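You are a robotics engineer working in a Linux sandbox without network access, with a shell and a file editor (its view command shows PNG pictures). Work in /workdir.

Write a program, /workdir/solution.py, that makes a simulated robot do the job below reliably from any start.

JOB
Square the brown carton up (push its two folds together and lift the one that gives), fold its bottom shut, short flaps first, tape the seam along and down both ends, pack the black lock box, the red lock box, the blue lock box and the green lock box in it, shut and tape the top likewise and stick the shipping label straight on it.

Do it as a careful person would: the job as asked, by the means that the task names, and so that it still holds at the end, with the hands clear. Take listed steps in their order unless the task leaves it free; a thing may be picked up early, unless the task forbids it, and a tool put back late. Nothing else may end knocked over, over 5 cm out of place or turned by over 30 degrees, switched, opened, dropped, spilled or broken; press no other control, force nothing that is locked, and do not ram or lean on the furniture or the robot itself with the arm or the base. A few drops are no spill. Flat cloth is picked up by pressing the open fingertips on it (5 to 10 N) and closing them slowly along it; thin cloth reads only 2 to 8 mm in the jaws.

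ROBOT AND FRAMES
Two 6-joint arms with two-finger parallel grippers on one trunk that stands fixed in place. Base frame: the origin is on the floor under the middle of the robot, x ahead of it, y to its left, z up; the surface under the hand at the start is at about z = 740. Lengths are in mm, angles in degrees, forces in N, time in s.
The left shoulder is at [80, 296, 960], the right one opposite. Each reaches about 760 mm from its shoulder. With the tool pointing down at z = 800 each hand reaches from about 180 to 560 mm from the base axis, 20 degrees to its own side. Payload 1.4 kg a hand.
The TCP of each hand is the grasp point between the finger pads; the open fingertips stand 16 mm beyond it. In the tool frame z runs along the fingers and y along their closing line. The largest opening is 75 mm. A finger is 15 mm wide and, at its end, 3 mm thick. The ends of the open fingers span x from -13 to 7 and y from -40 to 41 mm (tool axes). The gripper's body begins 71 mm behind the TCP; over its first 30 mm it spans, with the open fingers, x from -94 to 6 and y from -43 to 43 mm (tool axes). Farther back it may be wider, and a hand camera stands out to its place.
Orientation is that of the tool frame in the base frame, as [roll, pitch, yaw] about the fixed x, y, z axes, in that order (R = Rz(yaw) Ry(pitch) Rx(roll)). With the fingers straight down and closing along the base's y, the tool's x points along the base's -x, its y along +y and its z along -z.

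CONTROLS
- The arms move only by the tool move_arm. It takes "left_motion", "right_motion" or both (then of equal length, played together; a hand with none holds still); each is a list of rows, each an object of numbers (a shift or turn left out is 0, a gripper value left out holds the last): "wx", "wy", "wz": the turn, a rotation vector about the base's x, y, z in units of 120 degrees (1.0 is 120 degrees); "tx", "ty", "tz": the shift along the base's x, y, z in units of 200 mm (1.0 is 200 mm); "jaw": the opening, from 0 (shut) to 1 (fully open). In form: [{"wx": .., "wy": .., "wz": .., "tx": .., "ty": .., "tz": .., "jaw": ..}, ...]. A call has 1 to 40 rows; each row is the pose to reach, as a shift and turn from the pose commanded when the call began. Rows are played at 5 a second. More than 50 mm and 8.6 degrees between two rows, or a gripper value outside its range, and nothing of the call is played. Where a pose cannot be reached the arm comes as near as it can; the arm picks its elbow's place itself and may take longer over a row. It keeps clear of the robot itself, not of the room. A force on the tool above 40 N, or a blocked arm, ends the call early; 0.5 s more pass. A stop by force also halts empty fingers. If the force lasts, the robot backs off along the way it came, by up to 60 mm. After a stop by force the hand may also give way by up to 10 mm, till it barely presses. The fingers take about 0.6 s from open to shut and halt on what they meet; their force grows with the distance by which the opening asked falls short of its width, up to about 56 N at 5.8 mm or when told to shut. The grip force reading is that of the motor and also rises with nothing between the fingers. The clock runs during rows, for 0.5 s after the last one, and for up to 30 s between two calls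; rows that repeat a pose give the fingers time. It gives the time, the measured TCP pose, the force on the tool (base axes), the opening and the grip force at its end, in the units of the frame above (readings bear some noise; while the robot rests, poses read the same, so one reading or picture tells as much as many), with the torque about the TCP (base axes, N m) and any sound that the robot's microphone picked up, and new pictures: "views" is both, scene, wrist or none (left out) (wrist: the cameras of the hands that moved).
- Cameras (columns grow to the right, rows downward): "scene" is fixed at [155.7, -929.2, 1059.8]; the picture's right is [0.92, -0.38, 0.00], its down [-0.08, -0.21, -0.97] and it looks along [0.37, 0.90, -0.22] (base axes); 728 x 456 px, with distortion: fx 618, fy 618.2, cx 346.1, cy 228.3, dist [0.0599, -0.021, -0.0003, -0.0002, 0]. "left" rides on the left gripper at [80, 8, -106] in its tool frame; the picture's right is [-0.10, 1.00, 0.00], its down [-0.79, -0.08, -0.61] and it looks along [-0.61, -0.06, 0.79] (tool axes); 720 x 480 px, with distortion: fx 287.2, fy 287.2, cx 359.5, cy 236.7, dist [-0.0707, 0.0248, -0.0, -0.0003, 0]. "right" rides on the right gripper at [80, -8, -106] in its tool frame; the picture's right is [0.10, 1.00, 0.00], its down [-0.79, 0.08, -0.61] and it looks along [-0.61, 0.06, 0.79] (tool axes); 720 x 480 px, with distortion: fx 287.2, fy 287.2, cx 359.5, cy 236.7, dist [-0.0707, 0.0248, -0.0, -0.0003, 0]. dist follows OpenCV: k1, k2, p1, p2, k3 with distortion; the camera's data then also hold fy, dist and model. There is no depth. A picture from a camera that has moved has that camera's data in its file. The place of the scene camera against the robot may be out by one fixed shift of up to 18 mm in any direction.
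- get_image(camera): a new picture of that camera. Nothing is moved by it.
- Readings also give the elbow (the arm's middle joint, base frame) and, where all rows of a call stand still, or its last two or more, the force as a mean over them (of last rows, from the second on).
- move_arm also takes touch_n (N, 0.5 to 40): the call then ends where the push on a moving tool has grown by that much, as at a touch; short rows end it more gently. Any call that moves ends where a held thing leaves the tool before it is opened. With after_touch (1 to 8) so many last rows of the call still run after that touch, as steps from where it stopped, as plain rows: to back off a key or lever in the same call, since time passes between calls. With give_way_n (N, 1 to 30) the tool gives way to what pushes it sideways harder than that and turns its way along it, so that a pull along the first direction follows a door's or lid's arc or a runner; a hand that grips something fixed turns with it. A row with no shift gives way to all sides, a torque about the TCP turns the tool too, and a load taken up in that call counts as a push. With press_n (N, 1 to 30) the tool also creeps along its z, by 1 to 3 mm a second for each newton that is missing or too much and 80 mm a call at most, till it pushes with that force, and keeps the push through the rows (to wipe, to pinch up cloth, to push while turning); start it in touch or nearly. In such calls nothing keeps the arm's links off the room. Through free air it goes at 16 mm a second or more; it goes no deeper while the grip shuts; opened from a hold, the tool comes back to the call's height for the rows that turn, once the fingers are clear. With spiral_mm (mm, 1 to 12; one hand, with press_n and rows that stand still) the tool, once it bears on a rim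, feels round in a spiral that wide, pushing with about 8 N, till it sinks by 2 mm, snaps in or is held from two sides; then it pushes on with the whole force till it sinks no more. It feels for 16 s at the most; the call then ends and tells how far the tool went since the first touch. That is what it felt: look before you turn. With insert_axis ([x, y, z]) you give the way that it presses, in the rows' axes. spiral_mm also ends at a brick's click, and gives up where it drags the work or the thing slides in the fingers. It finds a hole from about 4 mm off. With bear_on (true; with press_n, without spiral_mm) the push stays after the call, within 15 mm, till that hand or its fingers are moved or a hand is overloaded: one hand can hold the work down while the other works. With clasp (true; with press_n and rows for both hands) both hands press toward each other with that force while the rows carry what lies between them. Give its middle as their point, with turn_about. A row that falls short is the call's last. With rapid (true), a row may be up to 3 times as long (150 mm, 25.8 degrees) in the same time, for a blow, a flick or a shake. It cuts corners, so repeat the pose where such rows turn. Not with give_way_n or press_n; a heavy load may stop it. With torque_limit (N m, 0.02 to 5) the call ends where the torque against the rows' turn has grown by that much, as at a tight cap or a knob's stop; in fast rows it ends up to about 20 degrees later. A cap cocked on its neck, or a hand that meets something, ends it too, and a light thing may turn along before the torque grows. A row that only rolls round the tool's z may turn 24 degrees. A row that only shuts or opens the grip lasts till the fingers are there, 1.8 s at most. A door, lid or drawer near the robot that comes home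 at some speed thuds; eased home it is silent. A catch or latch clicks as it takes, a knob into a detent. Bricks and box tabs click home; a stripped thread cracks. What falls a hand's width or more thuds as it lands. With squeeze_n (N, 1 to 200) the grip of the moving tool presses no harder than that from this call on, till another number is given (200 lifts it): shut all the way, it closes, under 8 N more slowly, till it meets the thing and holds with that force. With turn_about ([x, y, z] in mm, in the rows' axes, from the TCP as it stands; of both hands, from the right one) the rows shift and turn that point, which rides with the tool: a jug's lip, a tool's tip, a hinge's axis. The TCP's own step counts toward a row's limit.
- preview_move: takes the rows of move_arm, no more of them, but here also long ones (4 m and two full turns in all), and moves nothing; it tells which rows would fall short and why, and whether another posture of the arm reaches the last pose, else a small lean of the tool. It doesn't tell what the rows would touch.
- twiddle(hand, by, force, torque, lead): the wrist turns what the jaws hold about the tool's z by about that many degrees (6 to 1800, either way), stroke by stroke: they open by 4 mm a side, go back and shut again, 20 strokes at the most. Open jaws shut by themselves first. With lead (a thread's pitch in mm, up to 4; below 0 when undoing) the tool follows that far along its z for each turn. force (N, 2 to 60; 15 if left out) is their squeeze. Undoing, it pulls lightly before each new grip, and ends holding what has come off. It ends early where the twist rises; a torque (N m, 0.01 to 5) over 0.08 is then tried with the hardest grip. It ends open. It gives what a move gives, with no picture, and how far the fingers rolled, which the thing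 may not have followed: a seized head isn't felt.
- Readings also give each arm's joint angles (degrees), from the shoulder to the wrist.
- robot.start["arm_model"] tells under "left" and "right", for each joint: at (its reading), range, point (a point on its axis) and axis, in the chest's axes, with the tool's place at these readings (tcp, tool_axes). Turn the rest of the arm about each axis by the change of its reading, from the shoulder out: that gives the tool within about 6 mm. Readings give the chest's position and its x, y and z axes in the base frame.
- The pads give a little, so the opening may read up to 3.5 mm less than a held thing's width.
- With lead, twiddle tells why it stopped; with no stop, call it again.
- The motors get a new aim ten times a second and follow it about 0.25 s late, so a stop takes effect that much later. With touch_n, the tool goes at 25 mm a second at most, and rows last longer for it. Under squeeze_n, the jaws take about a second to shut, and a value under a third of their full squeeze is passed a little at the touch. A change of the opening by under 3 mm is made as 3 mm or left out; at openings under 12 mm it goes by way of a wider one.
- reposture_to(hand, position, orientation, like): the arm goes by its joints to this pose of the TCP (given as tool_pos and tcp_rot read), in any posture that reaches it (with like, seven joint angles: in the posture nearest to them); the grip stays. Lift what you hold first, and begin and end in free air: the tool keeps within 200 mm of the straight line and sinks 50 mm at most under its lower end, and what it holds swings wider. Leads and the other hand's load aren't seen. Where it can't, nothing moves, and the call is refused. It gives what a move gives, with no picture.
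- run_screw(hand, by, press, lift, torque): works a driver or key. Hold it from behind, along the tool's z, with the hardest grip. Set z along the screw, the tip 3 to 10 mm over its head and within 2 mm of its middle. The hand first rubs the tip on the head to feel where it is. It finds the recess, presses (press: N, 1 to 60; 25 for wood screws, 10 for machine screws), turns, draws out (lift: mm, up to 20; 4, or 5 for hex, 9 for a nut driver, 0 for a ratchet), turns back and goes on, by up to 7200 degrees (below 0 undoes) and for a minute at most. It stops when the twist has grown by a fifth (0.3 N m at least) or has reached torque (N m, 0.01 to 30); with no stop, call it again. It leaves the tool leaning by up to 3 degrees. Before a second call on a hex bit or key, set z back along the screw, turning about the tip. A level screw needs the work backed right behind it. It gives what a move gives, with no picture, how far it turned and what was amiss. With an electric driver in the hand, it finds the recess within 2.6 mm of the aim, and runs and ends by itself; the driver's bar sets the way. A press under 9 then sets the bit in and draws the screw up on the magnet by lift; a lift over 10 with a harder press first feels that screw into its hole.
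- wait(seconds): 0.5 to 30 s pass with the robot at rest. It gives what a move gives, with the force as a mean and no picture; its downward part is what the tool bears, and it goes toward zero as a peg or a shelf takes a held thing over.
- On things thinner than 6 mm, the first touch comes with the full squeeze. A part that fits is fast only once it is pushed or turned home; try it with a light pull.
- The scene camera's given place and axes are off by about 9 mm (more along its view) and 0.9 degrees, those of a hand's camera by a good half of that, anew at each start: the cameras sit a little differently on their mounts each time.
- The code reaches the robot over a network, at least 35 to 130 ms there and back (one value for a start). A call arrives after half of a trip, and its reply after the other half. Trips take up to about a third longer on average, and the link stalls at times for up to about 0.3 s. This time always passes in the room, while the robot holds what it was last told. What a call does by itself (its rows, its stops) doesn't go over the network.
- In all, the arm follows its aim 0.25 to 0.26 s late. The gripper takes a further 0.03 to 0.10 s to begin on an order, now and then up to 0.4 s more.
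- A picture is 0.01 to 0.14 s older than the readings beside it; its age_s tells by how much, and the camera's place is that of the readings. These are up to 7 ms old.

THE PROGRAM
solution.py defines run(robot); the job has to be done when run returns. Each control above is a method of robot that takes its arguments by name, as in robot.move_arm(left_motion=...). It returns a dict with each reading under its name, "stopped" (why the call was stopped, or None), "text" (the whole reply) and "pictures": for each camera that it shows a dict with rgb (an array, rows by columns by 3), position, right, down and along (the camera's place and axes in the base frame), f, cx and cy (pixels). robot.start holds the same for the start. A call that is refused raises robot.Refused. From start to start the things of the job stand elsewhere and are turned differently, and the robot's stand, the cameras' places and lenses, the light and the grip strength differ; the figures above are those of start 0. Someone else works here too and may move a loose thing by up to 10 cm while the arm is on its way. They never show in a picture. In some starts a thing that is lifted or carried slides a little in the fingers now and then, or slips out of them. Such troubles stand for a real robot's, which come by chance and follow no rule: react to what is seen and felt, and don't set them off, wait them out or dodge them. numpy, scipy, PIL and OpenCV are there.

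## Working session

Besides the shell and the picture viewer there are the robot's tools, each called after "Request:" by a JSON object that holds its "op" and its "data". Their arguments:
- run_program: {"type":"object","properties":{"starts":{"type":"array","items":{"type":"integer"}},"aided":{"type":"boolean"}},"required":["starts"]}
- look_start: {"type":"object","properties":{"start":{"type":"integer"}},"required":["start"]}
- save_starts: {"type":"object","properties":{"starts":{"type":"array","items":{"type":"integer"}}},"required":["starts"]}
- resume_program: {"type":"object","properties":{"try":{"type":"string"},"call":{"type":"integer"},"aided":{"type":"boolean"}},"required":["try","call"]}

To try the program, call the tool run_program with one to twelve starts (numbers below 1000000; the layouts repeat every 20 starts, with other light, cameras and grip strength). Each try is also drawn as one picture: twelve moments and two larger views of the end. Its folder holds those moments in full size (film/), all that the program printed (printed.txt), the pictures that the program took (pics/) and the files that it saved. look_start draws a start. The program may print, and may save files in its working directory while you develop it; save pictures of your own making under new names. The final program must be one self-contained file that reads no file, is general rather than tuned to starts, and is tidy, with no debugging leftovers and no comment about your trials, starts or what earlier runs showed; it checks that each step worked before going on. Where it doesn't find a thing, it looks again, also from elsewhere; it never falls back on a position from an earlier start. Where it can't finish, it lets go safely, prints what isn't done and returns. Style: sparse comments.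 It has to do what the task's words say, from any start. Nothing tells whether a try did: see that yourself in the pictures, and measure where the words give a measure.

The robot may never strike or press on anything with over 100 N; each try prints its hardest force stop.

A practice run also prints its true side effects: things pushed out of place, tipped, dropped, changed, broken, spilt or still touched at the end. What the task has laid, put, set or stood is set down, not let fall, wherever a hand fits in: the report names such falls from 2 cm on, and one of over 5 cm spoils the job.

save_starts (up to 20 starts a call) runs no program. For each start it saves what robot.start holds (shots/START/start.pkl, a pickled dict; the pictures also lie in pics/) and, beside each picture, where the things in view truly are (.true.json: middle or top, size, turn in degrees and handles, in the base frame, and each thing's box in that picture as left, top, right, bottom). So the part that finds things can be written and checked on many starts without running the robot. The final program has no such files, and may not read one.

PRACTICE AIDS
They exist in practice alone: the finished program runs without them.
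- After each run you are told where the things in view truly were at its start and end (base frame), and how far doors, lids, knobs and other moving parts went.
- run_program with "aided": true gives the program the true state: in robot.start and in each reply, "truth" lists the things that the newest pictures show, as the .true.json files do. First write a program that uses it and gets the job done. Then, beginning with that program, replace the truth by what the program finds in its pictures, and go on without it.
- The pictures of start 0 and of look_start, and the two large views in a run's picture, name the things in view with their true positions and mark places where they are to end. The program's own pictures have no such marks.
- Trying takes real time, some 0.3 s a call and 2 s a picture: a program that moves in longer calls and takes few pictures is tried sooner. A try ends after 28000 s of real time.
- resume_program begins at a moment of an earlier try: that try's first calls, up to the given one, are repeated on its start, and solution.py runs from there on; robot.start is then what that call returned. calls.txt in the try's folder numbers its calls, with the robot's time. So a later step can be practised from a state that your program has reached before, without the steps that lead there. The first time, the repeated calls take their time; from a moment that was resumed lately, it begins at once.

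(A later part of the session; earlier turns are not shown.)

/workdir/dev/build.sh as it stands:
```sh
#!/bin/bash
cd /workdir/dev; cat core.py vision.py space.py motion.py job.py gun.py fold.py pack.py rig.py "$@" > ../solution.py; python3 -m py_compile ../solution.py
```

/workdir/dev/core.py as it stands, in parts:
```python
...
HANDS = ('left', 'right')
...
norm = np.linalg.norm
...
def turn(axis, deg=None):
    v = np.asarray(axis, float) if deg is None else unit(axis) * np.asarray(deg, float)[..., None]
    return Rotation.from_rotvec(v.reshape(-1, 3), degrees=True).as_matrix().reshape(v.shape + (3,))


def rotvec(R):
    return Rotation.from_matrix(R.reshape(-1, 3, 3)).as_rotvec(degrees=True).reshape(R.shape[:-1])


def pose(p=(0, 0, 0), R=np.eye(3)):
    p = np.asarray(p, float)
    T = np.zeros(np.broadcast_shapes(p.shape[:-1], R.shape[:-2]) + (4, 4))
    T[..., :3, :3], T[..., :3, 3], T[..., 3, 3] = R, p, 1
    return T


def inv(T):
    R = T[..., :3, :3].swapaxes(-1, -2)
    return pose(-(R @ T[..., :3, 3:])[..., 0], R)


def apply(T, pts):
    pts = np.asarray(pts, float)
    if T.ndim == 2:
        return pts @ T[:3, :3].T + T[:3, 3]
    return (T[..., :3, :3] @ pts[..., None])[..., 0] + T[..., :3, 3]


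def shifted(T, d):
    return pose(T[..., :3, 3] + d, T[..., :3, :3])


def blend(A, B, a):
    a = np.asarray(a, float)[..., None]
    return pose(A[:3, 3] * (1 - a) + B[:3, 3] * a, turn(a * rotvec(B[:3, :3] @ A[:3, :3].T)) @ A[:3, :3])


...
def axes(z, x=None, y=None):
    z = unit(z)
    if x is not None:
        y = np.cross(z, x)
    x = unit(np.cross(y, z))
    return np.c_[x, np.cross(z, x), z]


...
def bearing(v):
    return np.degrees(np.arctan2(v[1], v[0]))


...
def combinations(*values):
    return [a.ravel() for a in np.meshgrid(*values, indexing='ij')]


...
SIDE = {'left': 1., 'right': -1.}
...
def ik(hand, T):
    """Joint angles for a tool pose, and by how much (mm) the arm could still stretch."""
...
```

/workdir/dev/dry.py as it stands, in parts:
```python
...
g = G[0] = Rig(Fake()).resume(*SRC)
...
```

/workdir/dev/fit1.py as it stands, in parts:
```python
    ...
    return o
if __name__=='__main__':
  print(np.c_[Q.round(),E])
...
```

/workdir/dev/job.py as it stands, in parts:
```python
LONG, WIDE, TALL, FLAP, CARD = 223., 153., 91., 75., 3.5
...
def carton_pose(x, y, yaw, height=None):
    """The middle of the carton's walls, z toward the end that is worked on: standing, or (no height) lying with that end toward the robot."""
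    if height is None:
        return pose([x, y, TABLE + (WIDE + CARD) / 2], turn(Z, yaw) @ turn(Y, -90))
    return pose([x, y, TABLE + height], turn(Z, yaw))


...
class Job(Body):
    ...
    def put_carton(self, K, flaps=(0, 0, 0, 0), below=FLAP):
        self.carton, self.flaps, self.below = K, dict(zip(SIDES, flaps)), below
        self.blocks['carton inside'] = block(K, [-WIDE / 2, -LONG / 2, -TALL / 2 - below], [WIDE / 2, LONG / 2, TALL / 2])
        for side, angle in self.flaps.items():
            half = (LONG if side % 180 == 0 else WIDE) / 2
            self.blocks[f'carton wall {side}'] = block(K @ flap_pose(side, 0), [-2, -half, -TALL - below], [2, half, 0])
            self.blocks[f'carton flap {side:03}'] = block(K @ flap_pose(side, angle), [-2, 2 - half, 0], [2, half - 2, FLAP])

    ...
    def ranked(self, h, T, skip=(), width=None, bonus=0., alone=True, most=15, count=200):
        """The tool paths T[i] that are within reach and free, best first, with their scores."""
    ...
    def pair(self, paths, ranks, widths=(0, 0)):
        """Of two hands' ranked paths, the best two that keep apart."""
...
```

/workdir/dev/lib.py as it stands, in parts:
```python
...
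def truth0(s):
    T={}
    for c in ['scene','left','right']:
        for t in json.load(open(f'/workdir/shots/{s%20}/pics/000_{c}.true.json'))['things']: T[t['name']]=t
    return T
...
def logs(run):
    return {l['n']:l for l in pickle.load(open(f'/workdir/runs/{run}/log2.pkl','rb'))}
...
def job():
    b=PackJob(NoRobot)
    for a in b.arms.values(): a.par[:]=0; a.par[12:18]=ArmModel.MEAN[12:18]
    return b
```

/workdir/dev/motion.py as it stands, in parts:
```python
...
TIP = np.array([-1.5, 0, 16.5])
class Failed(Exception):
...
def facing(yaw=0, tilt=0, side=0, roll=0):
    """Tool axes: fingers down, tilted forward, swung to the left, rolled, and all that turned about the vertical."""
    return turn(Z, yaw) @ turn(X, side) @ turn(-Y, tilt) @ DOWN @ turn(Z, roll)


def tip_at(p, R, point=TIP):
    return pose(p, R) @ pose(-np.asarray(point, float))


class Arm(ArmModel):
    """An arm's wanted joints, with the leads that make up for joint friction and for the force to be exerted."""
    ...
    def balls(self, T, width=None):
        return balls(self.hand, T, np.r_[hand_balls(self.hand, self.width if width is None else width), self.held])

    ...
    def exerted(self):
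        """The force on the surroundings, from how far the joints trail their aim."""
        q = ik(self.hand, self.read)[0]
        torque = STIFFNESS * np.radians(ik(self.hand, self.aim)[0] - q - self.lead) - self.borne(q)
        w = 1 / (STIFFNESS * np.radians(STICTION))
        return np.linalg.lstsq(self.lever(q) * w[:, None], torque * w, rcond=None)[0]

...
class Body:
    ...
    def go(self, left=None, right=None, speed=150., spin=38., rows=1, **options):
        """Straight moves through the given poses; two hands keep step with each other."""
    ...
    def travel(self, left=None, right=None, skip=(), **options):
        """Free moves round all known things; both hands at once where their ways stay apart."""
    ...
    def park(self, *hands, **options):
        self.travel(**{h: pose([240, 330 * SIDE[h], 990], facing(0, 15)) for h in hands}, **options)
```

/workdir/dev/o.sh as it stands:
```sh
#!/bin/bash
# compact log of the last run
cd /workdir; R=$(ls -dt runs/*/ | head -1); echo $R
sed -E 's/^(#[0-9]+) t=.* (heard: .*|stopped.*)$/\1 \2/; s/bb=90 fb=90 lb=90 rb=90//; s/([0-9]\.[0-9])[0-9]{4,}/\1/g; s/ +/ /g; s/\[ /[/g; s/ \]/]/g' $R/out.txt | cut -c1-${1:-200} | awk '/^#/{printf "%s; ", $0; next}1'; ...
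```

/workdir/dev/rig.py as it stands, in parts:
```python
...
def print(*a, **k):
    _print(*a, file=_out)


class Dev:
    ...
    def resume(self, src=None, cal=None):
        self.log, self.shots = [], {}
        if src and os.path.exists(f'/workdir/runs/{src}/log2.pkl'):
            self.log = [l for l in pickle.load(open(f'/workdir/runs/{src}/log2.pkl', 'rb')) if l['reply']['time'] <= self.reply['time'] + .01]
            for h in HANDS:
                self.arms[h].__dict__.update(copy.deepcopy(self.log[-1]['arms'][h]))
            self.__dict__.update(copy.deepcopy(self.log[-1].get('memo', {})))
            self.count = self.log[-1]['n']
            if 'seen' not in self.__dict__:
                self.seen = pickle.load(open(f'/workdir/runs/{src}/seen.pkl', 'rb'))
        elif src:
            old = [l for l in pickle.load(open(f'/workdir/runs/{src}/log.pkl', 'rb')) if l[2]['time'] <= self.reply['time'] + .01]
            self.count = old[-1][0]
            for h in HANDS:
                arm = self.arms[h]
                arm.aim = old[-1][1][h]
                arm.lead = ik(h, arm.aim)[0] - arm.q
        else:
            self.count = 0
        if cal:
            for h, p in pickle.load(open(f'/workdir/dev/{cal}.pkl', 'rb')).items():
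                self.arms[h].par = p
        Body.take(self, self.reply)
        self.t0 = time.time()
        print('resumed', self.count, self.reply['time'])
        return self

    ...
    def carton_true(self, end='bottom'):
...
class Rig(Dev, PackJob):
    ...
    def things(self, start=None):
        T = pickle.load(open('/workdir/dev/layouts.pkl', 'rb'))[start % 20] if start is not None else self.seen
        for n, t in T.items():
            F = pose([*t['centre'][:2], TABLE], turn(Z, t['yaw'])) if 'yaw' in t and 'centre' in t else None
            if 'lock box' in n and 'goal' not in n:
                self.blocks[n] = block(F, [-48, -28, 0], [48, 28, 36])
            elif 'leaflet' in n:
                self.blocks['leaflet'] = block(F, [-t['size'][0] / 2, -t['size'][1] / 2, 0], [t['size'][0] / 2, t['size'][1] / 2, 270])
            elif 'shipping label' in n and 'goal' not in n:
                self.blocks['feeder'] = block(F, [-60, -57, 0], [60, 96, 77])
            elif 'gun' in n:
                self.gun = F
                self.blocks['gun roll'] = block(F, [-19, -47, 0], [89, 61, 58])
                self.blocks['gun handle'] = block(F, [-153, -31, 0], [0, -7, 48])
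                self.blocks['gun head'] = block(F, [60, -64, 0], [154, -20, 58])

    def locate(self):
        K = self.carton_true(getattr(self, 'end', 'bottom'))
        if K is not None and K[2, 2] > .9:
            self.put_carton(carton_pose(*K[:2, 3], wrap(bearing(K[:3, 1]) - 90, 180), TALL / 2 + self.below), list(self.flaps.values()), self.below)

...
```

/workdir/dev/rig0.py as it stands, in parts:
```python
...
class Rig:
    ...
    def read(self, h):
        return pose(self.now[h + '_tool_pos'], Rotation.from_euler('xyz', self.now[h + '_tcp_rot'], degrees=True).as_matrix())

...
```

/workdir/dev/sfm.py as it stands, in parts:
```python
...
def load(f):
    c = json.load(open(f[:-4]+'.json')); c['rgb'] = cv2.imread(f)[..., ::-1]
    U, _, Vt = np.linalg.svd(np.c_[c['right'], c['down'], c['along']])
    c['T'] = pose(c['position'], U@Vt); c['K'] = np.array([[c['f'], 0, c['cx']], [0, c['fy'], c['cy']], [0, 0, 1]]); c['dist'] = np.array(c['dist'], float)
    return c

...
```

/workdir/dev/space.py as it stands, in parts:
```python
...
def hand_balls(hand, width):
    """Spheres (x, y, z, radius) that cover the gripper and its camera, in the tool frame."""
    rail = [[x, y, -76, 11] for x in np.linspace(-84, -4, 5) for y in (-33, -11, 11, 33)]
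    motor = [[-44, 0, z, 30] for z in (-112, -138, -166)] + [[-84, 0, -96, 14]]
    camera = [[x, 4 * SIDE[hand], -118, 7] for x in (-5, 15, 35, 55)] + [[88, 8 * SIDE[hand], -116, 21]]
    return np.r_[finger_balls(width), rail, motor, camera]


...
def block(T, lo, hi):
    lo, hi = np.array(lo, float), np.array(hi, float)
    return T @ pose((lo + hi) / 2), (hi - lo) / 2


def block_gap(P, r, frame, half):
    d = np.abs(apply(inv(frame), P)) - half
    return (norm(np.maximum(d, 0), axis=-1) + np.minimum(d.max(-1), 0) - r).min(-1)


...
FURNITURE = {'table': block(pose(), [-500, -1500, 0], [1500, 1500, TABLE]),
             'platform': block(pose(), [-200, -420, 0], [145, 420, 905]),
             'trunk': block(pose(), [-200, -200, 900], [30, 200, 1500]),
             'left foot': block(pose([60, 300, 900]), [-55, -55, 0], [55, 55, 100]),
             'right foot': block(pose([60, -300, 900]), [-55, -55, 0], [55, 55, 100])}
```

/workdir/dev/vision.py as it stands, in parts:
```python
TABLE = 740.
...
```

```bash
cd /workdir; cat > dev/pack.py <<'E'


TIP_CORNERS = np.array([[x, y, 16.] for x in (-7, 6.5) for y in (-3, 3)])


class PackJob(FoldJob):
    def lay_down(self, goal, force=11., pivot=np.array([-48., 0, 0])):
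        """Lifts the standing carton between two fingertips, so that it swings over, and lays it down with its open end near."""
        K = self.carton
        first, last = K @ pose(pivot), goal @ pose([-pivot[0], 0, -pivot[2]], turn(Y, 90))
        path = blend(first, last, [0, .3, .4, 1, 1])
        path[1:-1, 2, 3] = TABLE + np.array([160, 182, 140])
        azimuth, tilt, roll = combinations(np.arange(-60, 61, 15), np.arange(30, 59, 7), np.arange(0, 360, 15))
        ways, ranks, points = {}, {}, {}
        for h, s in SIDE.items():
            R = facing(azimuth - 90 * s, tilt, 0, roll)
            depth = s * R[:, 1] @ TIP_CORNERS.T
            points[h], depth = TIP_CORNERS[depth.argmin(1)], np.sort(depth, 1)
            holds = tip_at(s * LONG / 2 * Y, R, points[h])
            ways[h] = path[[0, 0, 1, 2, 3, 4, 4]] @ shifted(holds[:, None], s * np.array([25, 0, 0, 0, 0, 0, 25])[:, None] * Y)
            body = hand_balls(h, 0)
            off = s * apply(holds[:, None], body[:, :3])[..., 1] - body[:, 3] - LONG / 2
            free = np.flatnonzero((off > .1 * (16 - body[:, 2]) - 4).all(1))
            bonus = 6 * np.minimum(depth[:, 1] - depth[:, 0], 1.5) - np.abs(azimuth) / 20
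            ranks[h] = [(score, free[i]) for score, i in self.ranked(h, ways[h][free], 'carton', 0, bonus[free], count=40)]
        score, *chosen = self.pair(ways, ranks)
        if chosen[0] is None:
            raise Failed('no hold to turn the carton over by')
        print('lay', score, [(azimuth[i], tilt[i], roll[i]) for i in chosen], [r[0] for r in ranks.values()])
        at = lambda k: {h: ways[h][i, k] for h, i in zip(HANDS, chosen)}
        inward = lambda F, n: {h: -n * s * F[:3, 1] for h, s in SIDE.items()}

        def show():
            C = self.carton_true()
            C = C if C[:3, 1] @ K[:3, 1] > 0 else C @ pose(R=turn(Z, 180))
            print(self.count, rotvec(K[:3, :3].T @ C[:3, :3]), *[apply(inv(C), self.arms[h].tip) for h in HANDS], *[self.arms[h].exerted() @ K[:3, :3] for h in HANDS], apply(inv(K), C[:3, 3]))
        self.travel(**at(0), jaw={h: 0 for h in HANDS})
        for h, i in zip(HANDS, chosen):
            self.arms[h].point = points[h][i]
        self.go(**at(1), speed=25)
        self.go(**at(1), rows=8, push=inward(first, force), hold=1)
        show()
        for k in (2, 3, 3, 3, 4, 5):
            self.go(**at(k), speed=30, push=inward(path[k - 1], force))
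            show()
        self.go(**at(5), rows=6, push=inward(last, 0))
        self.go(**at(6), speed=50)
        show()
        self.left.point = self.right.point = TIP
        self.put_carton(goal, (0, 0, 0, 0), 4)
E
cat > dev/e31.py <<'E'


SRC = ('055_start0', None)


def main(g):
    g.quiet = True
    g.park(*HANDS)
    g.locate()
    g.lay_down(carton_pose(455, -115, 39))
    g.end = 'top'
    g.park(*HANDS)
E
dev/build.sh e31.py; python3 dev/dry.py 136 | cut -c1-150
```

```text
resumed 136 313.2
lay 62.411330135178915 [(0, 58, 330), (-45, 44, 195)] [(24.0, 598), (18.411330135178915, 181)]
140 [0.1 0.2 0. ] [-48.6 115.7  -6.1] [ -47.2 -113.2   -0.7] [ -0.  -12.5  -0.3] [-0.4 11.3  0.4] [0.  0.  0.6]
141 [0.1 0.2 0. ] [-25.6 117.9  33.7] [ -26.9 -110.7   38.5] [ -0.2 -12.4  -0.2] [-0.3 11.3  0.5] [0.  0.  0.6]
142 [0.1 0.2 0. ] [-17.9 118.5  55.9] [ -20.1 -109.8   60.4] [ -0.2 -12.3  -0.2] [-0.2 11.3  0.5] [0.  0.  0.6]
143 [0.1 0.2 0. ] [-17.9 118.5  55.9] [ -20.1 -109.8   60.4] [ -0.2 -12.3  -0.2] [-0.2 11.3  0.5] [0.  0.  0.6]
144 [0.1 0.2 0. ] [-17.9 118.5  55.9] [ -20.1 -109.8   60.4] [ -0.2 -12.3  -0.2] [-0.2 11.3  0.5] [0.  0.  0.6]
145 [0.1 0.2 0. ] [ 28.5 123.1  14. ] [  21.1 -105.4   18.2] [ -0.4 -12.    0. ] [ 0.  11.3  0.6] [0.  0.  0.6]
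146 [0.1 0.2 0. ] [ 28.5 123.2   0.2] [  21.2 -105.5    4.5] [ -0.4 -12.    0. ] [ 0.  11.3  0.6] [0.  0.  0.6]
148 [0.1 0.2 0. ] [ 30.5 144.3   4.8] [  19.7 -128.6    5.5] [-0. -0. -0.] [ 0.  0. -0.] [0.  0.  0.6]
146 [0.1 0.2 0. ] [ 28.5 123.2   0.2] [  21.2 -105.5    4.5] [ -0.4 -12.    0. ] [ 0.  11.3  0.6] [0.  0.  0.6]
148 [0.1 0.2 0. ] [ 30.5 144.3   4.8] [  19.7 -128.6    5.5] [-0. -0. -0.] [ 0.  0. -0.] [0.  0.  0.6]
```

Request:
{"op": "resume_program", "data": {"try": "055_start0", "call": 136, "aided": true}}

```text
start 0: the program ran to its end; ended at 321 s after 2 calls; force stops 0; side effects: none; picture: runs/058_start0/film.png
truly, at the start (base frame, mm): brown carton middle [415.0, -91.0, 742.0], turned -110.0 degrees; black lock box middle [336.0, 121.0, 758.0], turned -149.0 degrees; brown carton inside top [378.0, -78.0, 818.0], turned -110.0 degrees; red lock box middle [314.0, 288.0, 758.0], turned 158.0 degrees; blue lock box middle [522.0, 112.0, 758.0], turned 165.0 degrees; green lock box middle [478.0, 234.0, 758.0], turned -9.0 degrees; shipping label middle [679.0, 115.0, 815.0], turned -83.0 degrees; brown carton front bottom flap middle [336.0, -63.0, 742.0], turned to 0.0 degrees (shut 90.0, open 0.0); brown carton left bottom flap middle [352.0, -31.0, 748.0], turned to 0.0 degrees (shut 90.0, open 0.0); brown carton back bottom flap middle [286.0, -204.0, 751.0], turned to 0.0 degrees (shut 90.0, open 0.0); brown carton left wall middle [427.0, -58.0, 748.0], turned to 2.0 degrees (shut 90.0, open 0.0); brown carton back wall middle [365.0, -232.0, 751.0], turned to 178.0 degrees (shut 90.0, open 0.0); brown carton right bottom flap middle [278.0, -239.0, 744.0], turned to -0.0 degrees (shut 90.0, open 0.0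); brown carton right wall middle [353.0, -266.0, 744.0], turned to 2.0 degrees (shut 90.0, open 0.0); brown carton left top flap middle [502.0, -85.0, 748.0], turned to 0.0 degrees (shut 90.0, open 0.0); brown carton front top flap middle [494.0, -120.0, 742.0], turned to 0.0 degrees (shut 90.0, open 0.0)
truly, at the end (base frame, mm): brown carton middle [500.0, -88.0, 861.0], turned 132.0 degrees; black lock box middle [336.0, 121.0, 758.0], turned -149.0 degrees; brown carton inside top [443.0, -139.0, 901.0], turned 132.0 degrees; red lock box middle [314.0, 288.0, 758.0], turned 158.0 degrees; blue lock box middle [522.0, 112.0, 758.0], turned 165.0 degrees; green lock box middle [478.0, 234.0, 758.0], turned -9.0 degrees; shipping label middle [679.0, 115.0, 815.0], turned -83.0 degrees; brown carton right wall middle [367.0, -54.0, 861.0], turned to 88.3 degrees (shut 90.0, open 0.0); brown carton right bottom flap middle [392.0, -83.0, 903.0], turned to 89.9 degrees (shut 90.0, open 0.0); brown carton right top flap middle [367.0, -54.0, 782.0], turned to -0.0 degrees (shut 90.0, open 0.0); brown carton left bottom flap middle [492.0, -192.0, 903.0], turned to 89.9 degrees (shut 90.0, open 0.0); brown carton left wall middle [516.0, -221.0, 861.0], turned to 88.3 degrees (shut 90.0, open 0.0); brown carton back bottom flap middle [412.0, -161.0, 907.0], turned to 90.2 degrees (shut 90.0, open 0.0); brown carton back wall middle [383.0, -187.0, 861.0], turned to 91.7 degrees (shut 90.0, open 0.0); brown carton back top flap middle [384.0, -186.0, 778.0], turned to 1.2 degrees (shut 90.0, open 0.0); brown carton front bottom flap middle [472.0, -113.0, 907.0], turned to 90.2 degrees (shut 90.0, open 0.0)
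truly, parts that move: brown carton front bottom flap turns from 90 (shut) to 0 (open) degrees: 0 at the start, 0 to 90.2 on the way, 90.2 at the end; brown carton left bottom flap turns from 90 (shut) to 0 (open) degrees: 0 at the start, 0 to 89.9 on the way, 89.9 at the end; brown carton back bottom flap turns from 90 (shut) to 0 (open) degrees: 0 at the start, 0 to 90.2 on the way, 90.2 at the end; brown carton left wall turns from 90 (shut) to 0 (open) degrees: 2 at the start, 2 to 88.3 on the way, 88.3 at the end; brown carton back wall turns from 90 (shut) to 0 (open) degrees: 178 at the start, 91.7 to 178 on the way, 91.7 at the end; brown carton right bottom flap turns from 90 (shut) to 0 (open) degrees: -0 at the start, -0 to 89.9 on the way, 89.9 at the end; brown carton right wall turns from 90 (shut) to 0 (open) degrees: 2 at the start, 2 to 88.3 on the way, 88.3 at the end; brown carton left top flap turns from 90 (shut) to 0 (open) degrees: 0 at the start, 0 to 0 on the way, 0 at the end
```

```bash
cd /workdir; dev/o.sh 220
```

```text
runs/058_start0/
resumed 136 313.2
lay 62.4 [(0, 58, 330), (-45, 44, 195)] [(24.0, 598), (18.4, 181)]
#138 t=321.1 (8) | l [316.9 -59.6 856.3] err [3.6 4.6 1.4] F [3.3 -6.9 -4.3] w 0.0 | r [472.5 -304.4 941.5] err [-23.1 -26.8 87.3] F [0.9 6.7 11.2] w 0.0 left hand out of reach, approached as far as the arm can: row 13 (; FAILED an arm fell short of its aim
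```

```bash
cd /workdir; tail -n 3 runs/058_start0/out.txt | cut -c170-700; cat > /tmp/a.py <<'E'
exec(open('/workdir/dev/lib.py').read())
L=logs('058_start0'); l=L[138]
for h in HANDS:
    a=Arm.__new__(Arm); a.__dict__.update(l['arms'][h]); print(h,a.q,ik(h,a.aim)[0],ik(h,a.read)[0],l['reply'][h+'_joint angles'],a.par[:6])
print(l['reply']['stopped'])
E
python3 /tmp/a.py
```

```text
 out of reach, approached as far as the arm can: row 13 (row 13: the arm would meet the robot's body; short by 8.0 mm and 1.0 degrees)

left [ 54.2  11.1 142.6 -34.4  91.8  34.8] [ 54.4  11.6 143.1 -34.9  92.3  35.2] [ 53.5  10.3 142.1 -32.3  91.7  34.2] [53.5, 10.3, 0.0, 142.1, -32.3, 91.8, 34.2] [ 0.1  0.7 -0.1  1.9  2.3 -1. ]
right [-16.6  54.2  70.1  74.2  47.1  86.7] [-16.8  54.8  69.6  74.7  46.7  87.1] [-15.7  28.1  83.9  65.3  64.2  73.5] [-15.7, 28.1, 0.0, 84.0, 65.3, 64.2, 73.5] [ 0.7 -0.   0.6 -7.6 -0.3  1.7]
None
```

```bash
cd /workdir; cat > /tmp/a.py <<'E'
exec(open('/workdir/dev/lib.py').read())
L=logs('058_start0'); l=L[138]
a=Arm.__new__(Arm); a.__dict__.update(l['arms']['left'])
for T in (a.read,a.aim):
    P,r=a.balls(T,0)
    for n,b in FURNITURE.items():
        g=[block_gap(P[i:i+1],r[i:i+1],*b) for i in range(len(r))]
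        i=np.argmin(g[4:])+4; print(n,i,round(g[i],1),P[i],r[i])
    d=norm(P[:4,None]-P[None,9:],axis=-1)-r[:4,None]-r[9:]; print('self',d.min(),np.unravel_index(d.argmin(),d.shape))
print(P[:14]); print(len(r))
import pickle
s=pickle.load(open('/workdir/shots/0/start.pkl','rb')); print(s.keys()); print({k:v for k,v in s['arm_model'].items() if k not in HANDS})
E
python3 /tmp/a.py; grep -h -o "would meet the robot's body[^)]*" runs/*/out.txt runs/*/printed.txt | sort | uniq -c | head; cat dev/pv3.py
```

```text
table 92 107.8 [177.3  30.6 868.8] 21.0
platform 92 11.3 [177.3  30.6 868.8] 21.0
trunk 4 76.0 [ 147.   182.5 1204.7] 41.0
left foot 7 115.7 [ 188.4  126.6 1071.7] 41.0
right foot 80 242.9 [242.5 -25.4 934.8] 11.0
self 115.79062097334773 (np.int64(1), np.int64(0))
table 92 101.0 [171.9  27.8 862. ] 21.0
platform 92 5.9 [171.9  27.8 862. ] 21.0
trunk 4 77.2 [ 148.2  176.8 1200.3] 41.0
left foot 7 112.8 [ 185.6  124.7 1064.7] 41.0
right foot 80 238.6 [237.5 -27.5 928.3] 11.0
self 113.58830834176177 (np.int64(1), np.int64(0))
[[  79.9  272.3 1028.6]
 [  87.5  261.6 1092.2]
 [  95.1  251.  1155.9]
 [ 102.6  240.5 1218.6]
 [ 148.2  176.8 1200.3]
 [ 160.7  159.4 1155.1]
 [ 173.1  142.  1109.9]
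 [ 185.6  124.7 1064.7]
 [ 195.5  110.8 1028.5]
 [ 195.2  111.2 1022.7]
 [ 220.5   75.9 1038.2]
 [ 242.7   44.9 1048.6]
 [ 242.7   44.9 1016.3]
 [ 254.3   28.7 1051. ]]
93
dict_keys(['stopped', 'text', 'time', 'left_tool_pos', 'left_tcp_rot', 'left_contact_force', 'left_torque', 'left_gripper_width', 'left_finger_force', 'left_joint angles', 'left_elbow', 'right_tool_pos', 'right_tcp_rot', 'right_contact_force', 'right_torque', 'right_gripper_width', 'right_finger_force', 'right_joint angles', 'right_elbow', 'chest position', 'chest axes', 'pictures', 'arm_model'])
{}
      1 would meet the robot's body; short by 109.0 mm and 16.0 degrees; another posture of the arm reaches the last pose
      1 would meet the robot's body; short by 43.0 mm and 8.0 degrees; another posture of the arm reaches the last pose
      1 would meet the robot's body; short by 8.0 mm and 1.0 degrees
exec(open('/workdir/dev/lib.py').read())
import re
B=pickle.load(open('/workdir/dev/bound.pkl','rb'))
D=pickle.load(open('/workdir/runs/017_start1/prev.pkl','rb'))
free=[(L,Rs[-1]) for L,Rs,t in D if t.startswith('every')]
C=[(2,(60,0,60),(245,0,60),35,'fore'),(3,(0,-15,0),(0,15,0),35,'j4'),(3,(0,0,0),(74,0,50),30,'l3'),
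   (3,(74,0,30),(74,0,65),35,'j5'),(6,(-44,0,-115),(-44,0,-170),25,'motor'),(6,(-80,-32,-76),(-80,32,-76),10,'railA'),(6,(-8,-32,-76),(-8,32,-76),10,'railB'),
   (6,(88,8,-116),(88,8,-116),14,'cam'),(6,(-20,0,-118),(70,0,-118),5,'stalk'),
   (6,(0,39,12),(0,48,-60),5,'fA'),(6,(-10,40,0),(-90,48,-55),5,'fB'),(6,(0,-39,12),(0,-48,-60),5,'fA'),(6,(-10,-40,0),(-90,-48,-55),5,'fB')]
link=np.array([c[0] for c in C])
def frames(S): return [np.array([chain(h,ik(h,s[k])[0]) for s in S])[:,link] for k,h in enumerate(HANDS)]
FB,FF=frames(B),frames(free)
def segdist(a,b):
    p,u,q,v=a[...,0,:],a[...,1,:]-a[...,0,:],b[...,0,:],b[...,1,:]-b[...,0,:]
    w=p-q; A=(u*u).sum(-1)+1e-6; Bb=(u*v).sum(-1); Cc=(v*v).sum(-1)+1e-6; d=(u*w).sum(-1); e=(v*w).sum(-1)
    s=np.clip((Bb*e-Cc*d)/(A*Cc-Bb*Bb+1e-6),0,1); t=np.clip((Bb*s+e)/Cc,0,1); s=np.clip((Bb*t-d)/A,0,1)
    return np.linalg.norm(w+s[...,None]*u-t[...,None]*v,axis=-1)
def gap(x,F):
    x=x.reshape(-1,7); E=x[:,:6].reshape(-1,2,3); S=[]
    for k,h in enumerate(HANDS):
        S.append(np.einsum('ncij,cej->ncei',F[k][...,:3,:3],E*[1,SIDE[h],1])+F[k][:,:,None,:3,3])
    return segdist(S[0][:,:,None],S[1][:,None])-x[:,6,None]-x[:,6]
x0=np.array([[*c[1],*c[2],c[3]] for c in C],float).ravel()
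f=least_squares(lambda x: np.r_[gap(x,FB).min((1,2))/2,np.minimum(gap(x,FF).min((1,2)),0)/2,(x-x0)/20],x0,loss='soft_l1',max_nfev=40)
g=gap(f.x,FB); e=g.min((1,2)); print(np.percentile(e,[1,10,50,90,99]))
w=np.array([np.unravel_index(x.argmin(),x.shape) for x in g])
for i,c in enumerate(C):
    k=(w==i).any(1); print(c[4],f.x.reshape(-1,7)[i].round(),k.sum(), np.percentile(e[k],[5,50,95]) if k.any() else '')
```

```bash
cd /workdir; sed -i "s/\[145, 420, 905\]/[163, 420, 912]/" dev/space.py; dev/build.sh e31.py; python3 dev/dry.py 136 | cut -c1-150 | head -3
```

```text
resumed 136 313.2
lay 62.411330135178915 [(0, 58, 330), (-45, 44, 195)] [(24.0, 598), (18.411330135178915, 181)]
140 [0.1 0.2 0. ] [-48.6 115.7  -6.1] [ -47.2 -113.2   -0.7] [ -0.  -12.5  -0.3] [-0.4 11.3  0.4] [0.  0.  0.6]
```

Request:
{"op": "resume_program", "data": {"try": "055_start0", "call": 136, "aided": true}}

```text
start 0: the program ran to its end; ended at 321 s after 2 calls; force stops 0; side effects: none; picture: runs/059_start0/film.png
truly, at the start (base frame, mm): brown carton middle [415.0, -91.0, 742.0], turned -110.0 degrees; black lock box middle [336.0, 121.0, 758.0], turned -149.0 degrees; brown carton inside top [378.0, -78.0, 818.0], turned -110.0 degrees; red lock box middle [314.0, 288.0, 758.0], turned 158.0 degrees; blue lock box middle [522.0, 112.0, 758.0], turned 165.0 degrees; green lock box middle [478.0, 234.0, 758.0], turned -9.0 degrees; shipping label middle [679.0, 115.0, 815.0], turned -83.0 degrees; brown carton front bottom flap middle [336.0, -63.0, 742.0], turned to 0.0 degrees (shut 90.0, open 0.0); brown carton left bottom flap middle [352.0, -31.0, 748.0], turned to 0.0 degrees (shut 90.0, open 0.0); brown carton back bottom flap middle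 [286.0, -204.0, 751.0], turned to 0.0 degrees (shut 90.0, open 0.0); brown carton left wall middle [427.0, -58.0, 748.0], turned to 2.0 degrees (shut 90.0, open 0.0); brown carton back wall middle [365.0, -232.0, 751.0], turned to 178.0 degrees (shut 90.0, open 0.0); brown carton right bottom flap middle [278.0, -239.0, 744.0], turned to -0.0 degrees (shut 90.0, open 0.0); brown carton right wall middle [353.0, -266.0, 744.0], turned to 2.0 degrees (shut 90.0, open 0.0); brown carton left top flap middle [502.0, -85.0, 748.0], turned to 0.0 degrees (shut 90.0, open 0.0); brown carton front top flap middle [494.0, -120.0, 742.0], turned to 0.0 degrees (shut 90.0, open 0.0)
truly, at the end (base frame, mm): brown carton middle [500.0, -88.0, 861.0], turned 132.0 degrees; black lock box middle [336.0, 121.0, 758.0], turned -149.0 degrees; brown carton inside top [443.0, -139.0, 901.0], turned 132.0 degrees; red lock box middle [314.0, 288.0, 758.0], turned 158.0 degrees; blue lock box middle [522.0, 112.0, 758.0], turned 165.0 degrees; green lock box middle [478.0, 234.0, 758.0], turned -9.0 degrees; shipping label middle [679.0, 115.0, 815.0], turned -83.0 degrees; brown carton right wall middle [367.0, -54.0, 861.0], turned to 88.3 degrees (shut 90.0, open 0.0); brown carton right bottom flap middle [392.0, -83.0, 903.0], turned to 89.9 degrees (shut 90.0, open 0.0); brown carton right top flap middle [367.0, -54.0, 782.0], turned to -0.0 degrees (shut 90.0, open 0.0); brown carton left bottom flap middle [492.0, -192.0, 903.0], turned to 89.9 degrees (shut 90.0, open 0.0); brown carton left wall middle [516.0, -221.0, 861.0], turned to 88.3 degrees (shut 90.0, open 0.0); brown carton back bottom flap middle [412.0, -161.0, 907.0], turned to 90.2 degrees (shut 90.0, open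 0.0); brown carton back wall middle [383.0, -187.0, 861.0], turned to 91.7 degrees (shut 90.0, open 0.0); brown carton back top flap middle [384.0, -186.0, 778.0], turned to 1.2 degrees (shut 90.0, open 0.0); brown carton front bottom flap middle [472.0, -113.0, 907.0], turned to 90.2 degrees (shut 90.0, open 0.0)
truly, parts that move: brown carton front bottom flap turns from 90 (shut) to 0 (open) degrees: 0 at the start, 0 to 90.2 on the way, 90.2 at the end; brown carton left bottom flap turns from 90 (shut) to 0 (open) degrees: 0 at the start, 0 to 89.9 on the way, 89.9 at the end; brown carton back bottom flap turns from 90 (shut) to 0 (open) degrees: 0 at the start, 0 to 90.2 on the way, 90.2 at the end; brown carton left wall turns from 90 (shut) to 0 (open) degrees: 2 at the start, 2 to 88.3 on the way, 88.3 at the end; brown carton back wall turns from 90 (shut) to 0 (open) degrees: 178 at the start, 91.7 to 178 on the way, 91.7 at the end; brown carton right bottom flap turns from 90 (shut) to 0 (open) degrees: -0 at the start, -0 to 89.9 on the way, 89.9 at the end; brown carton right wall turns from 90 (shut) to 0 (open) degrees: 2 at the start, 2 to 88.3 on the way, 88.3 at the end; brown carton left top flap turns from 90 (shut) to 0 (open) degrees: 0 at the start, 0 to 0 on the way, 0 at the end
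```

```bash
cd /workdir; dev/o.sh 220
```

```text
runs/059_start0/
resumed 136 313.2
lay 62.4 [(0, 58, 330), (-45, 44, 195)] [(24.0, 598), (18.4, 181)]
#138 t=321.2 (9) | l [317.2 -59.3 856.8] err [3.9 4.9 2.] F [3. -6.6 -4.1] w 0.0 | r [472.2 -304.6 941.8] err [-23.3 -27.1 87.6] F [0.8 6.8 11.3] w 0.0 left hand out of reach, approached as far as the arm can: row 13 (ro; FAILED an arm fell short of its aim
```

```bash
cd /workdir; sed -i "s/^        Body.take(self, self.reply)$/        Body.take(self, self.reply)\n        self.blocks.update(FURNITURE)/" dev/rig.py; dev/build.sh e31.py; python3 dev/dry.py 136 | cut -c1-150 | head -3
```

```text
resumed 136 313.2
lay 62.411330135178915 [(0, 58, 75), (-45, 44, 195)] [(24.0, 581), (18.411330135178915, 181)]
140 [0.1 0.2 0. ] [-46.7 114.8  -5.5] [ -47.2 -113.2   -0.7] [ -0.1 -11.8   0.2] [-0.4 11.3  0.4] [0.  0.  0.6]
```

Request:
{"op": "resume_program", "data": {"try": "055_start0", "call": 136, "aided": true}}

```text
start 0: the program ran to its end; ended at 343 s after 13 calls; force stops 0; side effects: none; picture: runs/060_start0/film.png
truly, at the start (base frame, mm): brown carton middle [415.0, -91.0, 742.0], turned -110.0 degrees; black lock box middle [336.0, 121.0, 758.0], turned -149.0 degrees; brown carton inside top [378.0, -78.0, 818.0], turned -110.0 degrees; red lock box middle [314.0, 288.0, 758.0], turned 158.0 degrees; blue lock box middle [522.0, 112.0, 758.0], turned 165.0 degrees; green lock box middle [478.0, 234.0, 758.0], turned -9.0 degrees; shipping label middle [679.0, 115.0, 815.0], turned -83.0 degrees; brown carton front bottom flap middle [336.0, -63.0, 742.0], turned to 0.0 degrees (shut 90.0, open 0.0); brown carton left bottom flap middle [352.0, -31.0, 748.0], turned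 to 0.0 degrees (shut 90.0, open 0.0); brown carton back bottom flap middle [286.0, -204.0, 751.0], turned to 0.0 degrees (shut 90.0, open 0.0); brown carton left wall middle [427.0, -58.0, 748.0], turned to 2.0 degrees (shut 90.0, open 0.0); brown carton back wall middle [365.0, -232.0, 751.0], turned to 178.0 degrees (shut 90.0, open 0.0); brown carton right bottom flap middle [278.0, -239.0, 744.0], turned to -0.0 degrees (shut 90.0, open 0.0); brown carton right wall middle [353.0, -266.0, 744.0], turned to 2.0 degrees (shut 90.0, open 0.0); brown carton left top flap middle [502.0, -85.0, 748.0], turned to 0.0 degrees (shut 90.0, open 0.0); brown carton front top flap middle [494.0, -120.0, 742.0], turned to 0.0 degrees (shut 90.0, open 0.0)
truly, at the end (base frame, mm): brown carton middle [461.0, -111.0, 742.0], turned 131.0 degrees; black lock box middle [336.0, 121.0, 758.0], turned -149.0 degrees; brown carton inside top [491.0, -85.0, 818.0], turned 131.0 degrees; red lock box middle [314.0, 288.0, 758.0], turned 158.0 degrees; blue lock box middle [522.0, 112.0, 758.0], turned 165.0 degrees; green lock box middle [478.0, 234.0, 758.0], turned -9.0 degrees; shipping label middle [679.0, 115.0, 815.0], turned -83.0 degrees; brown carton back top flap middle [395.0, -162.0, 895.0], turned to 1.1 degrees (shut 90.0, open 0.0); brown carton left top flap middle [472.0, -246.0, 819.0], turned to 0.0 degrees (shut 90.0, open 0.0); blue tape gun middle [397.0, -482.0, 769.0], turned 60.0 degrees; brown carton right top flap middle [326.0, -77.0, 818.0], turned to -0.0 degrees (shut 90.0, open 0.0); brown carton back wall middle [459.0, -108.0, 895.0], turned to 91.7 degrees (shut 90.0, open 0.0); brown carton front top flap middle [398.0, -166.0, 742.0], turned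 to 1.0 degrees (shut 90.0, open 0.0); brown carton left wall middle [533.0, -194.0, 819.0], turned to 88.3 degrees (shut 90.0, open 0.0); brown carton right wall middle [387.0, -25.0, 819.0], turned to 88.3 degrees (shut 90.0, open 0.0); brown carton back bottom flap middle [493.0, -78.0, 857.0], turned to 90.2 degrees (shut 90.0, open 0.0)
truly, parts that move: brown carton front bottom flap turns from 90 (shut) to 0 (open) degrees: 0 at the start, 0 to 90.2 on the way, 90.2 at the end; brown carton left bottom flap turns from 90 (shut) to 0 (open) degrees: 0 at the start, 0 to 89.9 on the way, 89.9 at the end; brown carton back bottom flap turns from 90 (shut) to 0 (open) degrees: 0 at the start, 0 to 90.2 on the way, 90.2 at the end; brown carton left wall turns from 90 (shut) to 0 (open) degrees: 2 at the start, 2 to 88.3 on the way, 88.3 at the end; brown carton back wall turns from 90 (shut) to 0 (open) degrees: 178 at the start, 91.7 to 178 on the way, 91.7 at the end; brown carton right bottom flap turns from 90 (shut) to 0 (open) degrees: -0 at the start, -0 to 89.9 on the way, 89.9 at the end; brown carton right wall turns from 90 (shut) to 0 (open) degrees: 2 at the start, 2 to 88.3 on the way, 88.3 at the end; brown carton left top flap turns from 90 (shut) to 0 (open) degrees: 0 at the start, 0 to 0 on the way, 0 at the end
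```

```bash
cd /workdir; dev/o.sh 220
```

```text
runs/060_start0/
resumed 136 313.2
lay 62.4 [(0, 58, 75), (-45, 44, 195)] [(24.0, 581), (18.4, 181)]
140 [-0. 0.1 1.4] [-41.9 109.4 -2.4] [-48.7 -111.4 -4.3] [-0.2 -10.3 0.6] [-1. 10.6 1.] [-1.9 3.7 1.1]
141 [-0.5 19.3 2.9] [-41.7 109.6 4.3] [-50.7 -110.3 -4.1] [0.1 -10.8 -0.2] [-0.8 10.2 1.6] [16.5 5.7 20.]
142 [-1.1 96.7 1.7] [-54.7 110.3 0.2] [-53.9 -109.5 -7.1] [-0. -9.6 0.6] [-0.5 9.5 1.6] [-22. 4.5 2.7]
143 [-0.5 77.5 1.4] [-53.6 110. -0.7] [-54.8 -109.6 -6.2] [-0. -9.5 0.5] [-0.7 9.6 1.7] [-4. 5. 5.]
144 [-0.7 79. 1.3] [-53.9 109.9 -0.9] [-54.4 -109.7 -6.5] [-0. -9.5 0.5] [-0.7 9.6 1.7] [-5.1 4.9 4.8]
145 [2.8 88.4 0.6] [-55.1 111.2 -4.2] [-54.3 -107.5 -8.6] [-0.2 -12.7 -0.7] [0.8 10. 1.4] [31.8 7.9 -34.7]
146 [0.8 90. -0.2] [-45.2 110.9 -5.5] [-53.6 -107.9 -8.6] [-0.3 -11.9 -0.1] [-0.4 10.2 0.] [32.5 9. -40.2]
148 [-0. 90.1 -0.8] [-46.2 136.5 -4.3] [-50.3 -136.9 -9.2] [0.1 0.2 0.5] [-0.9 -0. -0.4] [32.5 9. -41.9]
```

```bash
cd /workdir; cat > dev/bx.py <<'E'
exec(open('/workdir/dev/lib.py').read())
LAY=pickle.load(open('/workdir/dev/layouts.pkl','rb'))
def scene(s):
    g=job(); T=LAY[s]; B={}
    for n,t in T.items():
        F = pose([*t['centre'][:2], TABLE], turn(Z, t['yaw'])) if 'yaw' in t and 'centre' in t else None
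        if 'lock box' in n and 'goal' not in n:
            g.blocks[n] = block(F, [-48, -28, 0], [48, 28, 36]); B[n.split()[0]]=F
        elif 'leaflet' in n:
            g.blocks['leaflet'] = block(F, [-t['size'][0] / 2, -t['size'][1] / 2, 0], [t['size'][0] / 2, t['size'][1] / 2, 270])
        elif 'shipping label' in n and 'goal' not in n:
            g.blocks['feeder'] = block(F, [-60, -57, 0], [60, 96, 77]); B['label']=F
    return g,B
if __name__=='__main__':
  for s in range(20):
    g,B=scene(s); g.put_carton(carton_pose(425,-135,39,TALL/2+4),(0,0,0,0),4); out=[]
    for c in ('black','red','blue','green'):
        if c not in B: out.append(c+' ?'); continue
        phi,way,off,side=combinations(np.arange(-60,61,10),[0,180],[-25,0,25],[-20,-10,0,10,20])
        G=turn(Z,way)@turn(X,side)@turn(Y,-phi)@axes(-Z,x=X)
        T=B[c]@tip_at(np.c_[off,0*off,0*off+17],G)
        W=np.stack([shifted(T,50*Z),T],1); r=''
        for h in HANDS:
            f=g.ranked(h,W,(c,'table'),70,-np.abs(side)*2-np.abs(phi)/20-np.abs(off)/10,most=6)
            if f: i=f[0][1]; r+=f' {h[0]}:{phi[i]}/{side[i]}'
        out.append(f'{c[:3]} {B[c][0,3]:.0f},{B[c][1,3]:.0f}{r}'); del g.blocks[c+' lock box']
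    L=B.get('label')
    print(s,' | '.join(out),'| label',L is not None and (L[:2,3].round(),round(bearing(L[:3,0]))))
E
python3 dev/bx.py
```

```text
Traceback (most recent call last):
  File "/workdir/dev/bx.py", line 2, in <module>
    LAY=pickle.load(open('/workdir/dev/layouts.pkl','rb'))
                    ~~~~^^^^^^^^^^^^^^^^^^^^^^^^^^^^^^^^^
FileNotFoundError: [Errno 2] No such file or directory: '/workdir/dev/layouts.pkl'
```

```bash
cd /workdir; cat dev/lay.py | head -30; python3 - <<'E'
exec(open('/workdir/dev/lib.py').read())
for s in range(20):
    T=truth0(s); print(s,[k.split()[0] if 'lock' in k else k.split()[-1] for k in T if 'carton' not in k and 'goal' not in k])
T=truth0(1); print([t for k,t in T.items() if 'leaf' in k or 'goal' in k])
E
```

```text
exec(open('/workdir/dev/lib.py').read())
ims=[]
for s in range(20):
    T=truth0(s); k=.3
    im=np.full((int(900*k),int(1300*k),3),255,np.uint8)
    px=lambda P: np.c_[(600-P[:,1])*k,(900-P[:,0])*k].astype(np.int32)
    for x in range(0,900,100): cv2.polylines(im,[px(np.array([[x,600],[x,-700]]))],0,(225,)*3)
    for y in range(-700,600,100): cv2.polylines(im,[px(np.array([[0,y],[900,y]]))],0,(225,)*3 if y else (150,)*3)
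    def rect(c,yaw,x0,x1,y0,y1,col):
        F=pose(c,turn(Z,yaw)); cv2.fillPoly(im,[px(apply(F,[[x0,y0,0],[x1,y0,0],[x1,y1,0],[x0,y1,0]]))],col)
    for h in (300,-300): cv2.circle(im,tuple(px(np.array([[60,h]]))[0].tolist()),int(485*k),(200,200,255))
    rect([0,0,0],0,0,130,-400,400,(120,)*3)
    for n,t in T.items():
        if n=='brown carton': rect(t['centre'],t['yaw'],-110,260,-121,121,(120,170,210))
        elif 'lock box' in n and 'centre' in t and 'goal' not in n: rect(t['centre'],t['yaw'],-47,47,-28,28,{'bla':(0,0,0),'red':(0,0,220),'blu':(220,60,0),'gre':(0,150,0)}[n[:3]])
        elif 'label' in n: rect(t['centre'],t['yaw'],-60,60,-22,96,(90,)*3); rect(t['centre'],t['yaw'],-38,38,-57,57,(220,220,220))
        elif 'gun' in n:
            F=pose(t['centre'],turn(Z,t['yaw'])); rect(t['centre'],t['yaw'],-153,0,-31,-8,(255,100,0)); rect(t['centre'],t['yaw'],60,153,-63,-30,(0,120,255))
            cv2.circle(im,tuple(px(apply(F,[[35,7,0]]))[0].tolist()),int(54*k),(0,120,255),-1)
        elif 'carton' not in n and 'size' in t: rect(t['centre'],t['yaw'],-t['size'][0]/2,t['size'][0]/2,-t['size'][1]/2,t['size'][1]/2,(200,100,200)); 
    cv2.putText(im,str(s),(4,16),0,.6,(0,0,0),2); cv2.rectangle(im,(0,0),im.shape[1::-1],(0,0,0))
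    ims.append(im)
sheet(ims,4)
0 ['black', 'red', 'blue', 'green', 'label']
1 ['black', 'red', 'blue', 'green', 'label', 'gun']
2 ['black', 'red', 'blue', 'green', 'label']
3 ['black', 'red', 'blue', 'green', 'label']
4 ['black', 'red', 'blue', 'green', 'label']
5 ['black', 'red', 'blue', 'green', 'label']
6 ['black', 'red', 'blue', 'green', 'label']
7 ['black', 'red', 'blue', 'green', 'label']
8 ['black', 'red', 'blue', 'green', 'label']
9 ['black', 'red', 'blue', 'green', 'label']
10 ['black', 'red', 'blue', 'green', 'label']
11 ['black', 'red', 'blue', 'green', 'label']
12 ['black', 'red', 'blue', 'green', 'label']
13 ['black', 'red', 'blue', 'green', 'label']
14 ['black', 'red', 'blue', 'green', 'label']
15 ['black', 'red', 'blue', 'green', 'label', 'feeder']
16 ['black', 'red', 'blue', 'green', 'label', 'feeder']
17 ['black', 'red', 'blue', 'green', 'label']
18 ['black', 'red', 'blue', 'green', 'label']
19 ['black', 'red', 'blue', 'green', 'label']
[]
```

```bash
cd /workdir; python3 - <<'E'
exec(open('/workdir/dev/lib.py').read())
pickle.dump([truth0(s) for s in range(20)],open('/workdir/dev/layouts.pkl','wb'))
print(truth0(15)[[k for k in truth0(15) if 'feeder' in k][0]], truth0(15)['shipping label'])
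E
python3 dev/bx.py
```

```text
{'name': 'label feeder', 'centre': [695.0, 208.0, 777.0], 'size': [120.0, 118.0, 75.0], 'yaw': -83.0, 'tilt': 0, 'foot_top_z': [740.0, 815.0]} {'name': 'shipping label', 'centre': [669.0, 205.0, 815.0], 'size': [76.0, 114.0, 0.0], 'yaw': -83.0, 'tilt': 0, 'foot_top_z': [814.0, 816.0]}
0 bla 336,121 l:0/0 r:-10/0 | red 314,288 l:0/0 | blu 522,112 l:-10/0 r:-60/0 | gre 478,234 l:0/0 r:-60/-20 | label (array([679., 115.]), -83)
1 bla 268,166 l:0/0 r:-10/0 | red 314,290 l:0/0 r:-50/0 | blu 472,174 l:0/0 | gre 455,325 l:0/0 | label (array([630., 228.]), -102)
2 bla 368,74 l:-30/0 r:20/0 | red 311,221 l:0/0 r:20/-10 | blu 620,-31 l:-50/0 r:-50/0 | gre 453,223 l:0/0 r:-50/0 | label (array([625., 130.]), -90)
3 bla 455,172 l:0/0 r:-40/0 | red 367,295 l:0/0 r:-60/0 | blu 587,175 l:-40/0 | gre 517,300 l:0/0 | label (array([691., 159.]), -93)
4 bla 288,162 l:0/0 r:-10/0 | red 255,291 l:0/0 r:-40/0 | blu 433,168 l:-10/0 r:-30/0 | gre 371,320 l:0/0 r:-60/0 | label (array([622., 162.]), -58)
5 bla 487,115 l:0/0 r:-30/0 | red 404,296 l:0/0 r:-50/0 | blu 698,78 l:-50/0 | gre 550,336 l:-10/0 | label (array([682., 259.]), -101)
6 bla 356,122 l:0/0 r:-10/0 | red 367,276 l:0/0 | blu 634,-77 l:-60/20 r:-40/0 | gre 525,58 l:-20/0 r:-40/0 | label (array([636., 149.]), -98)
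7 bla 445,103 l:0/0 r:-30/0 | red 380,206 l:0/0 r:-30/0 | blu 571,100 l:-60/0 r:-60/0 | gre 486,235 l:0/0 r:-60/0 | label (array([693.,  87.]), -74)
8 bla 311,46 l:-10/0 r:-10/0 | red 310,198 l:0/0 r:-20/0 | blu 492,44 l:-10/0 r:-30/0 | gre 535,201 l:-10/0 | label (array([624.,  54.]), -89)
9 bla 356,72 l:0/0 r:-10/0 | red 376,255 l:0/0 r:-50/0 | blu 488,93 l:-10/0 r:-40/0 | gre 542,217 l:-10/0 | label (array([675., 123.]), -112)
10 bla 611,37 l:0/-20 r:-50/0 | red 336,319 l:0/0 | blu 466,320 l:0/0 | gre 428,144 l:0/0 r:-30/0 | label (array([625., 180.]), -90)
11 bla 431,20 l:0/0 | red 532,108 l:0/0 r:-40/0 | blu 521,-86 | gre 702,43 l:-60/20 r:-50/10 | label (array([709., -85.]), -144)
12 bla 361,239 l:0/0 r:-40/0 | red 391,420 l:0/0 | blu 494,169 l:0/0 | gre 568,338 l:0/0 | label (array([673., 209.]), -86)
13 bla 527,198 l:0/0 r:-50/0 | red 322,85 l:0/0 r:0/0 | blu 528,54 l:-20/0 r:-30/0 | gre 340,259 l:0/0 r:-40/0 | label (array([650.,  90.]), -87)
14 bla 311,66 l:0/0 r:0/0 | red 326,274 l:0/0 r:-40/0 | blu 462,65 l:0/0 r:-20/0 | gre 477,172 l:-10/0 r:20/20 | label (array([651., 146.]), -67)
15 bla 404,83 l:-30/0 r:0/0 | red 397,272 l:0/0 r:-50/0 | blu 534,112 l:-10/0 | gre 583,235 l:-50/0 | label (array([669., 205.]), -83)
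16 bla 450,105 l:0/0 r:-40/0 | red 338,258 l:-10/0 r:-60/-10 | blu 576,-11 l:-20/20 | gre 289,87 l:0/0 r:0/0 | label (array([461., 264.]), -117)
17 bla 443,103 l:0/0 r:-20/0 | red 301,187 l:0/0 r:0/10 | blu 656,-24 r:-50/20 | gre 470,205 l:0/0 r:-40/-20 | label (array([640., 121.]), -82)
18 bla 571,267 l:0/0 | red 352,182 l:0/0 r:-30/0 | blu 446,82 l:0/0 r:-20/0 | gre 540,168 l:-10/0 r:-60/-10 | label (array([675., 130.]), -90)
19 bla 467,-10 l:-20/20 | red 578,158 l:-20/0 r:-60/0 | blu 649,34 l:-50/-20 | gre 581,-233 r:-20/0 | label (array([ 676., -105.]), -145)
```

```bash
cd /workdir; sed -i 's/^    cv2.putText(im,str(s)/    cv2.polylines(im,[px(apply(carton_pose(425,-135,39,0),[[-76,-111,0],[76,-111,0],[76,111,0],[-76,111,0]]))],1,(0,0,0))\n&/' dev/lay.py; python3 dev/lay.py; python3 -c "
import cv2; print(cv2.imread('/workdir/v/m.png').shape)"
```

```text
(1350, 1560, 3)
```

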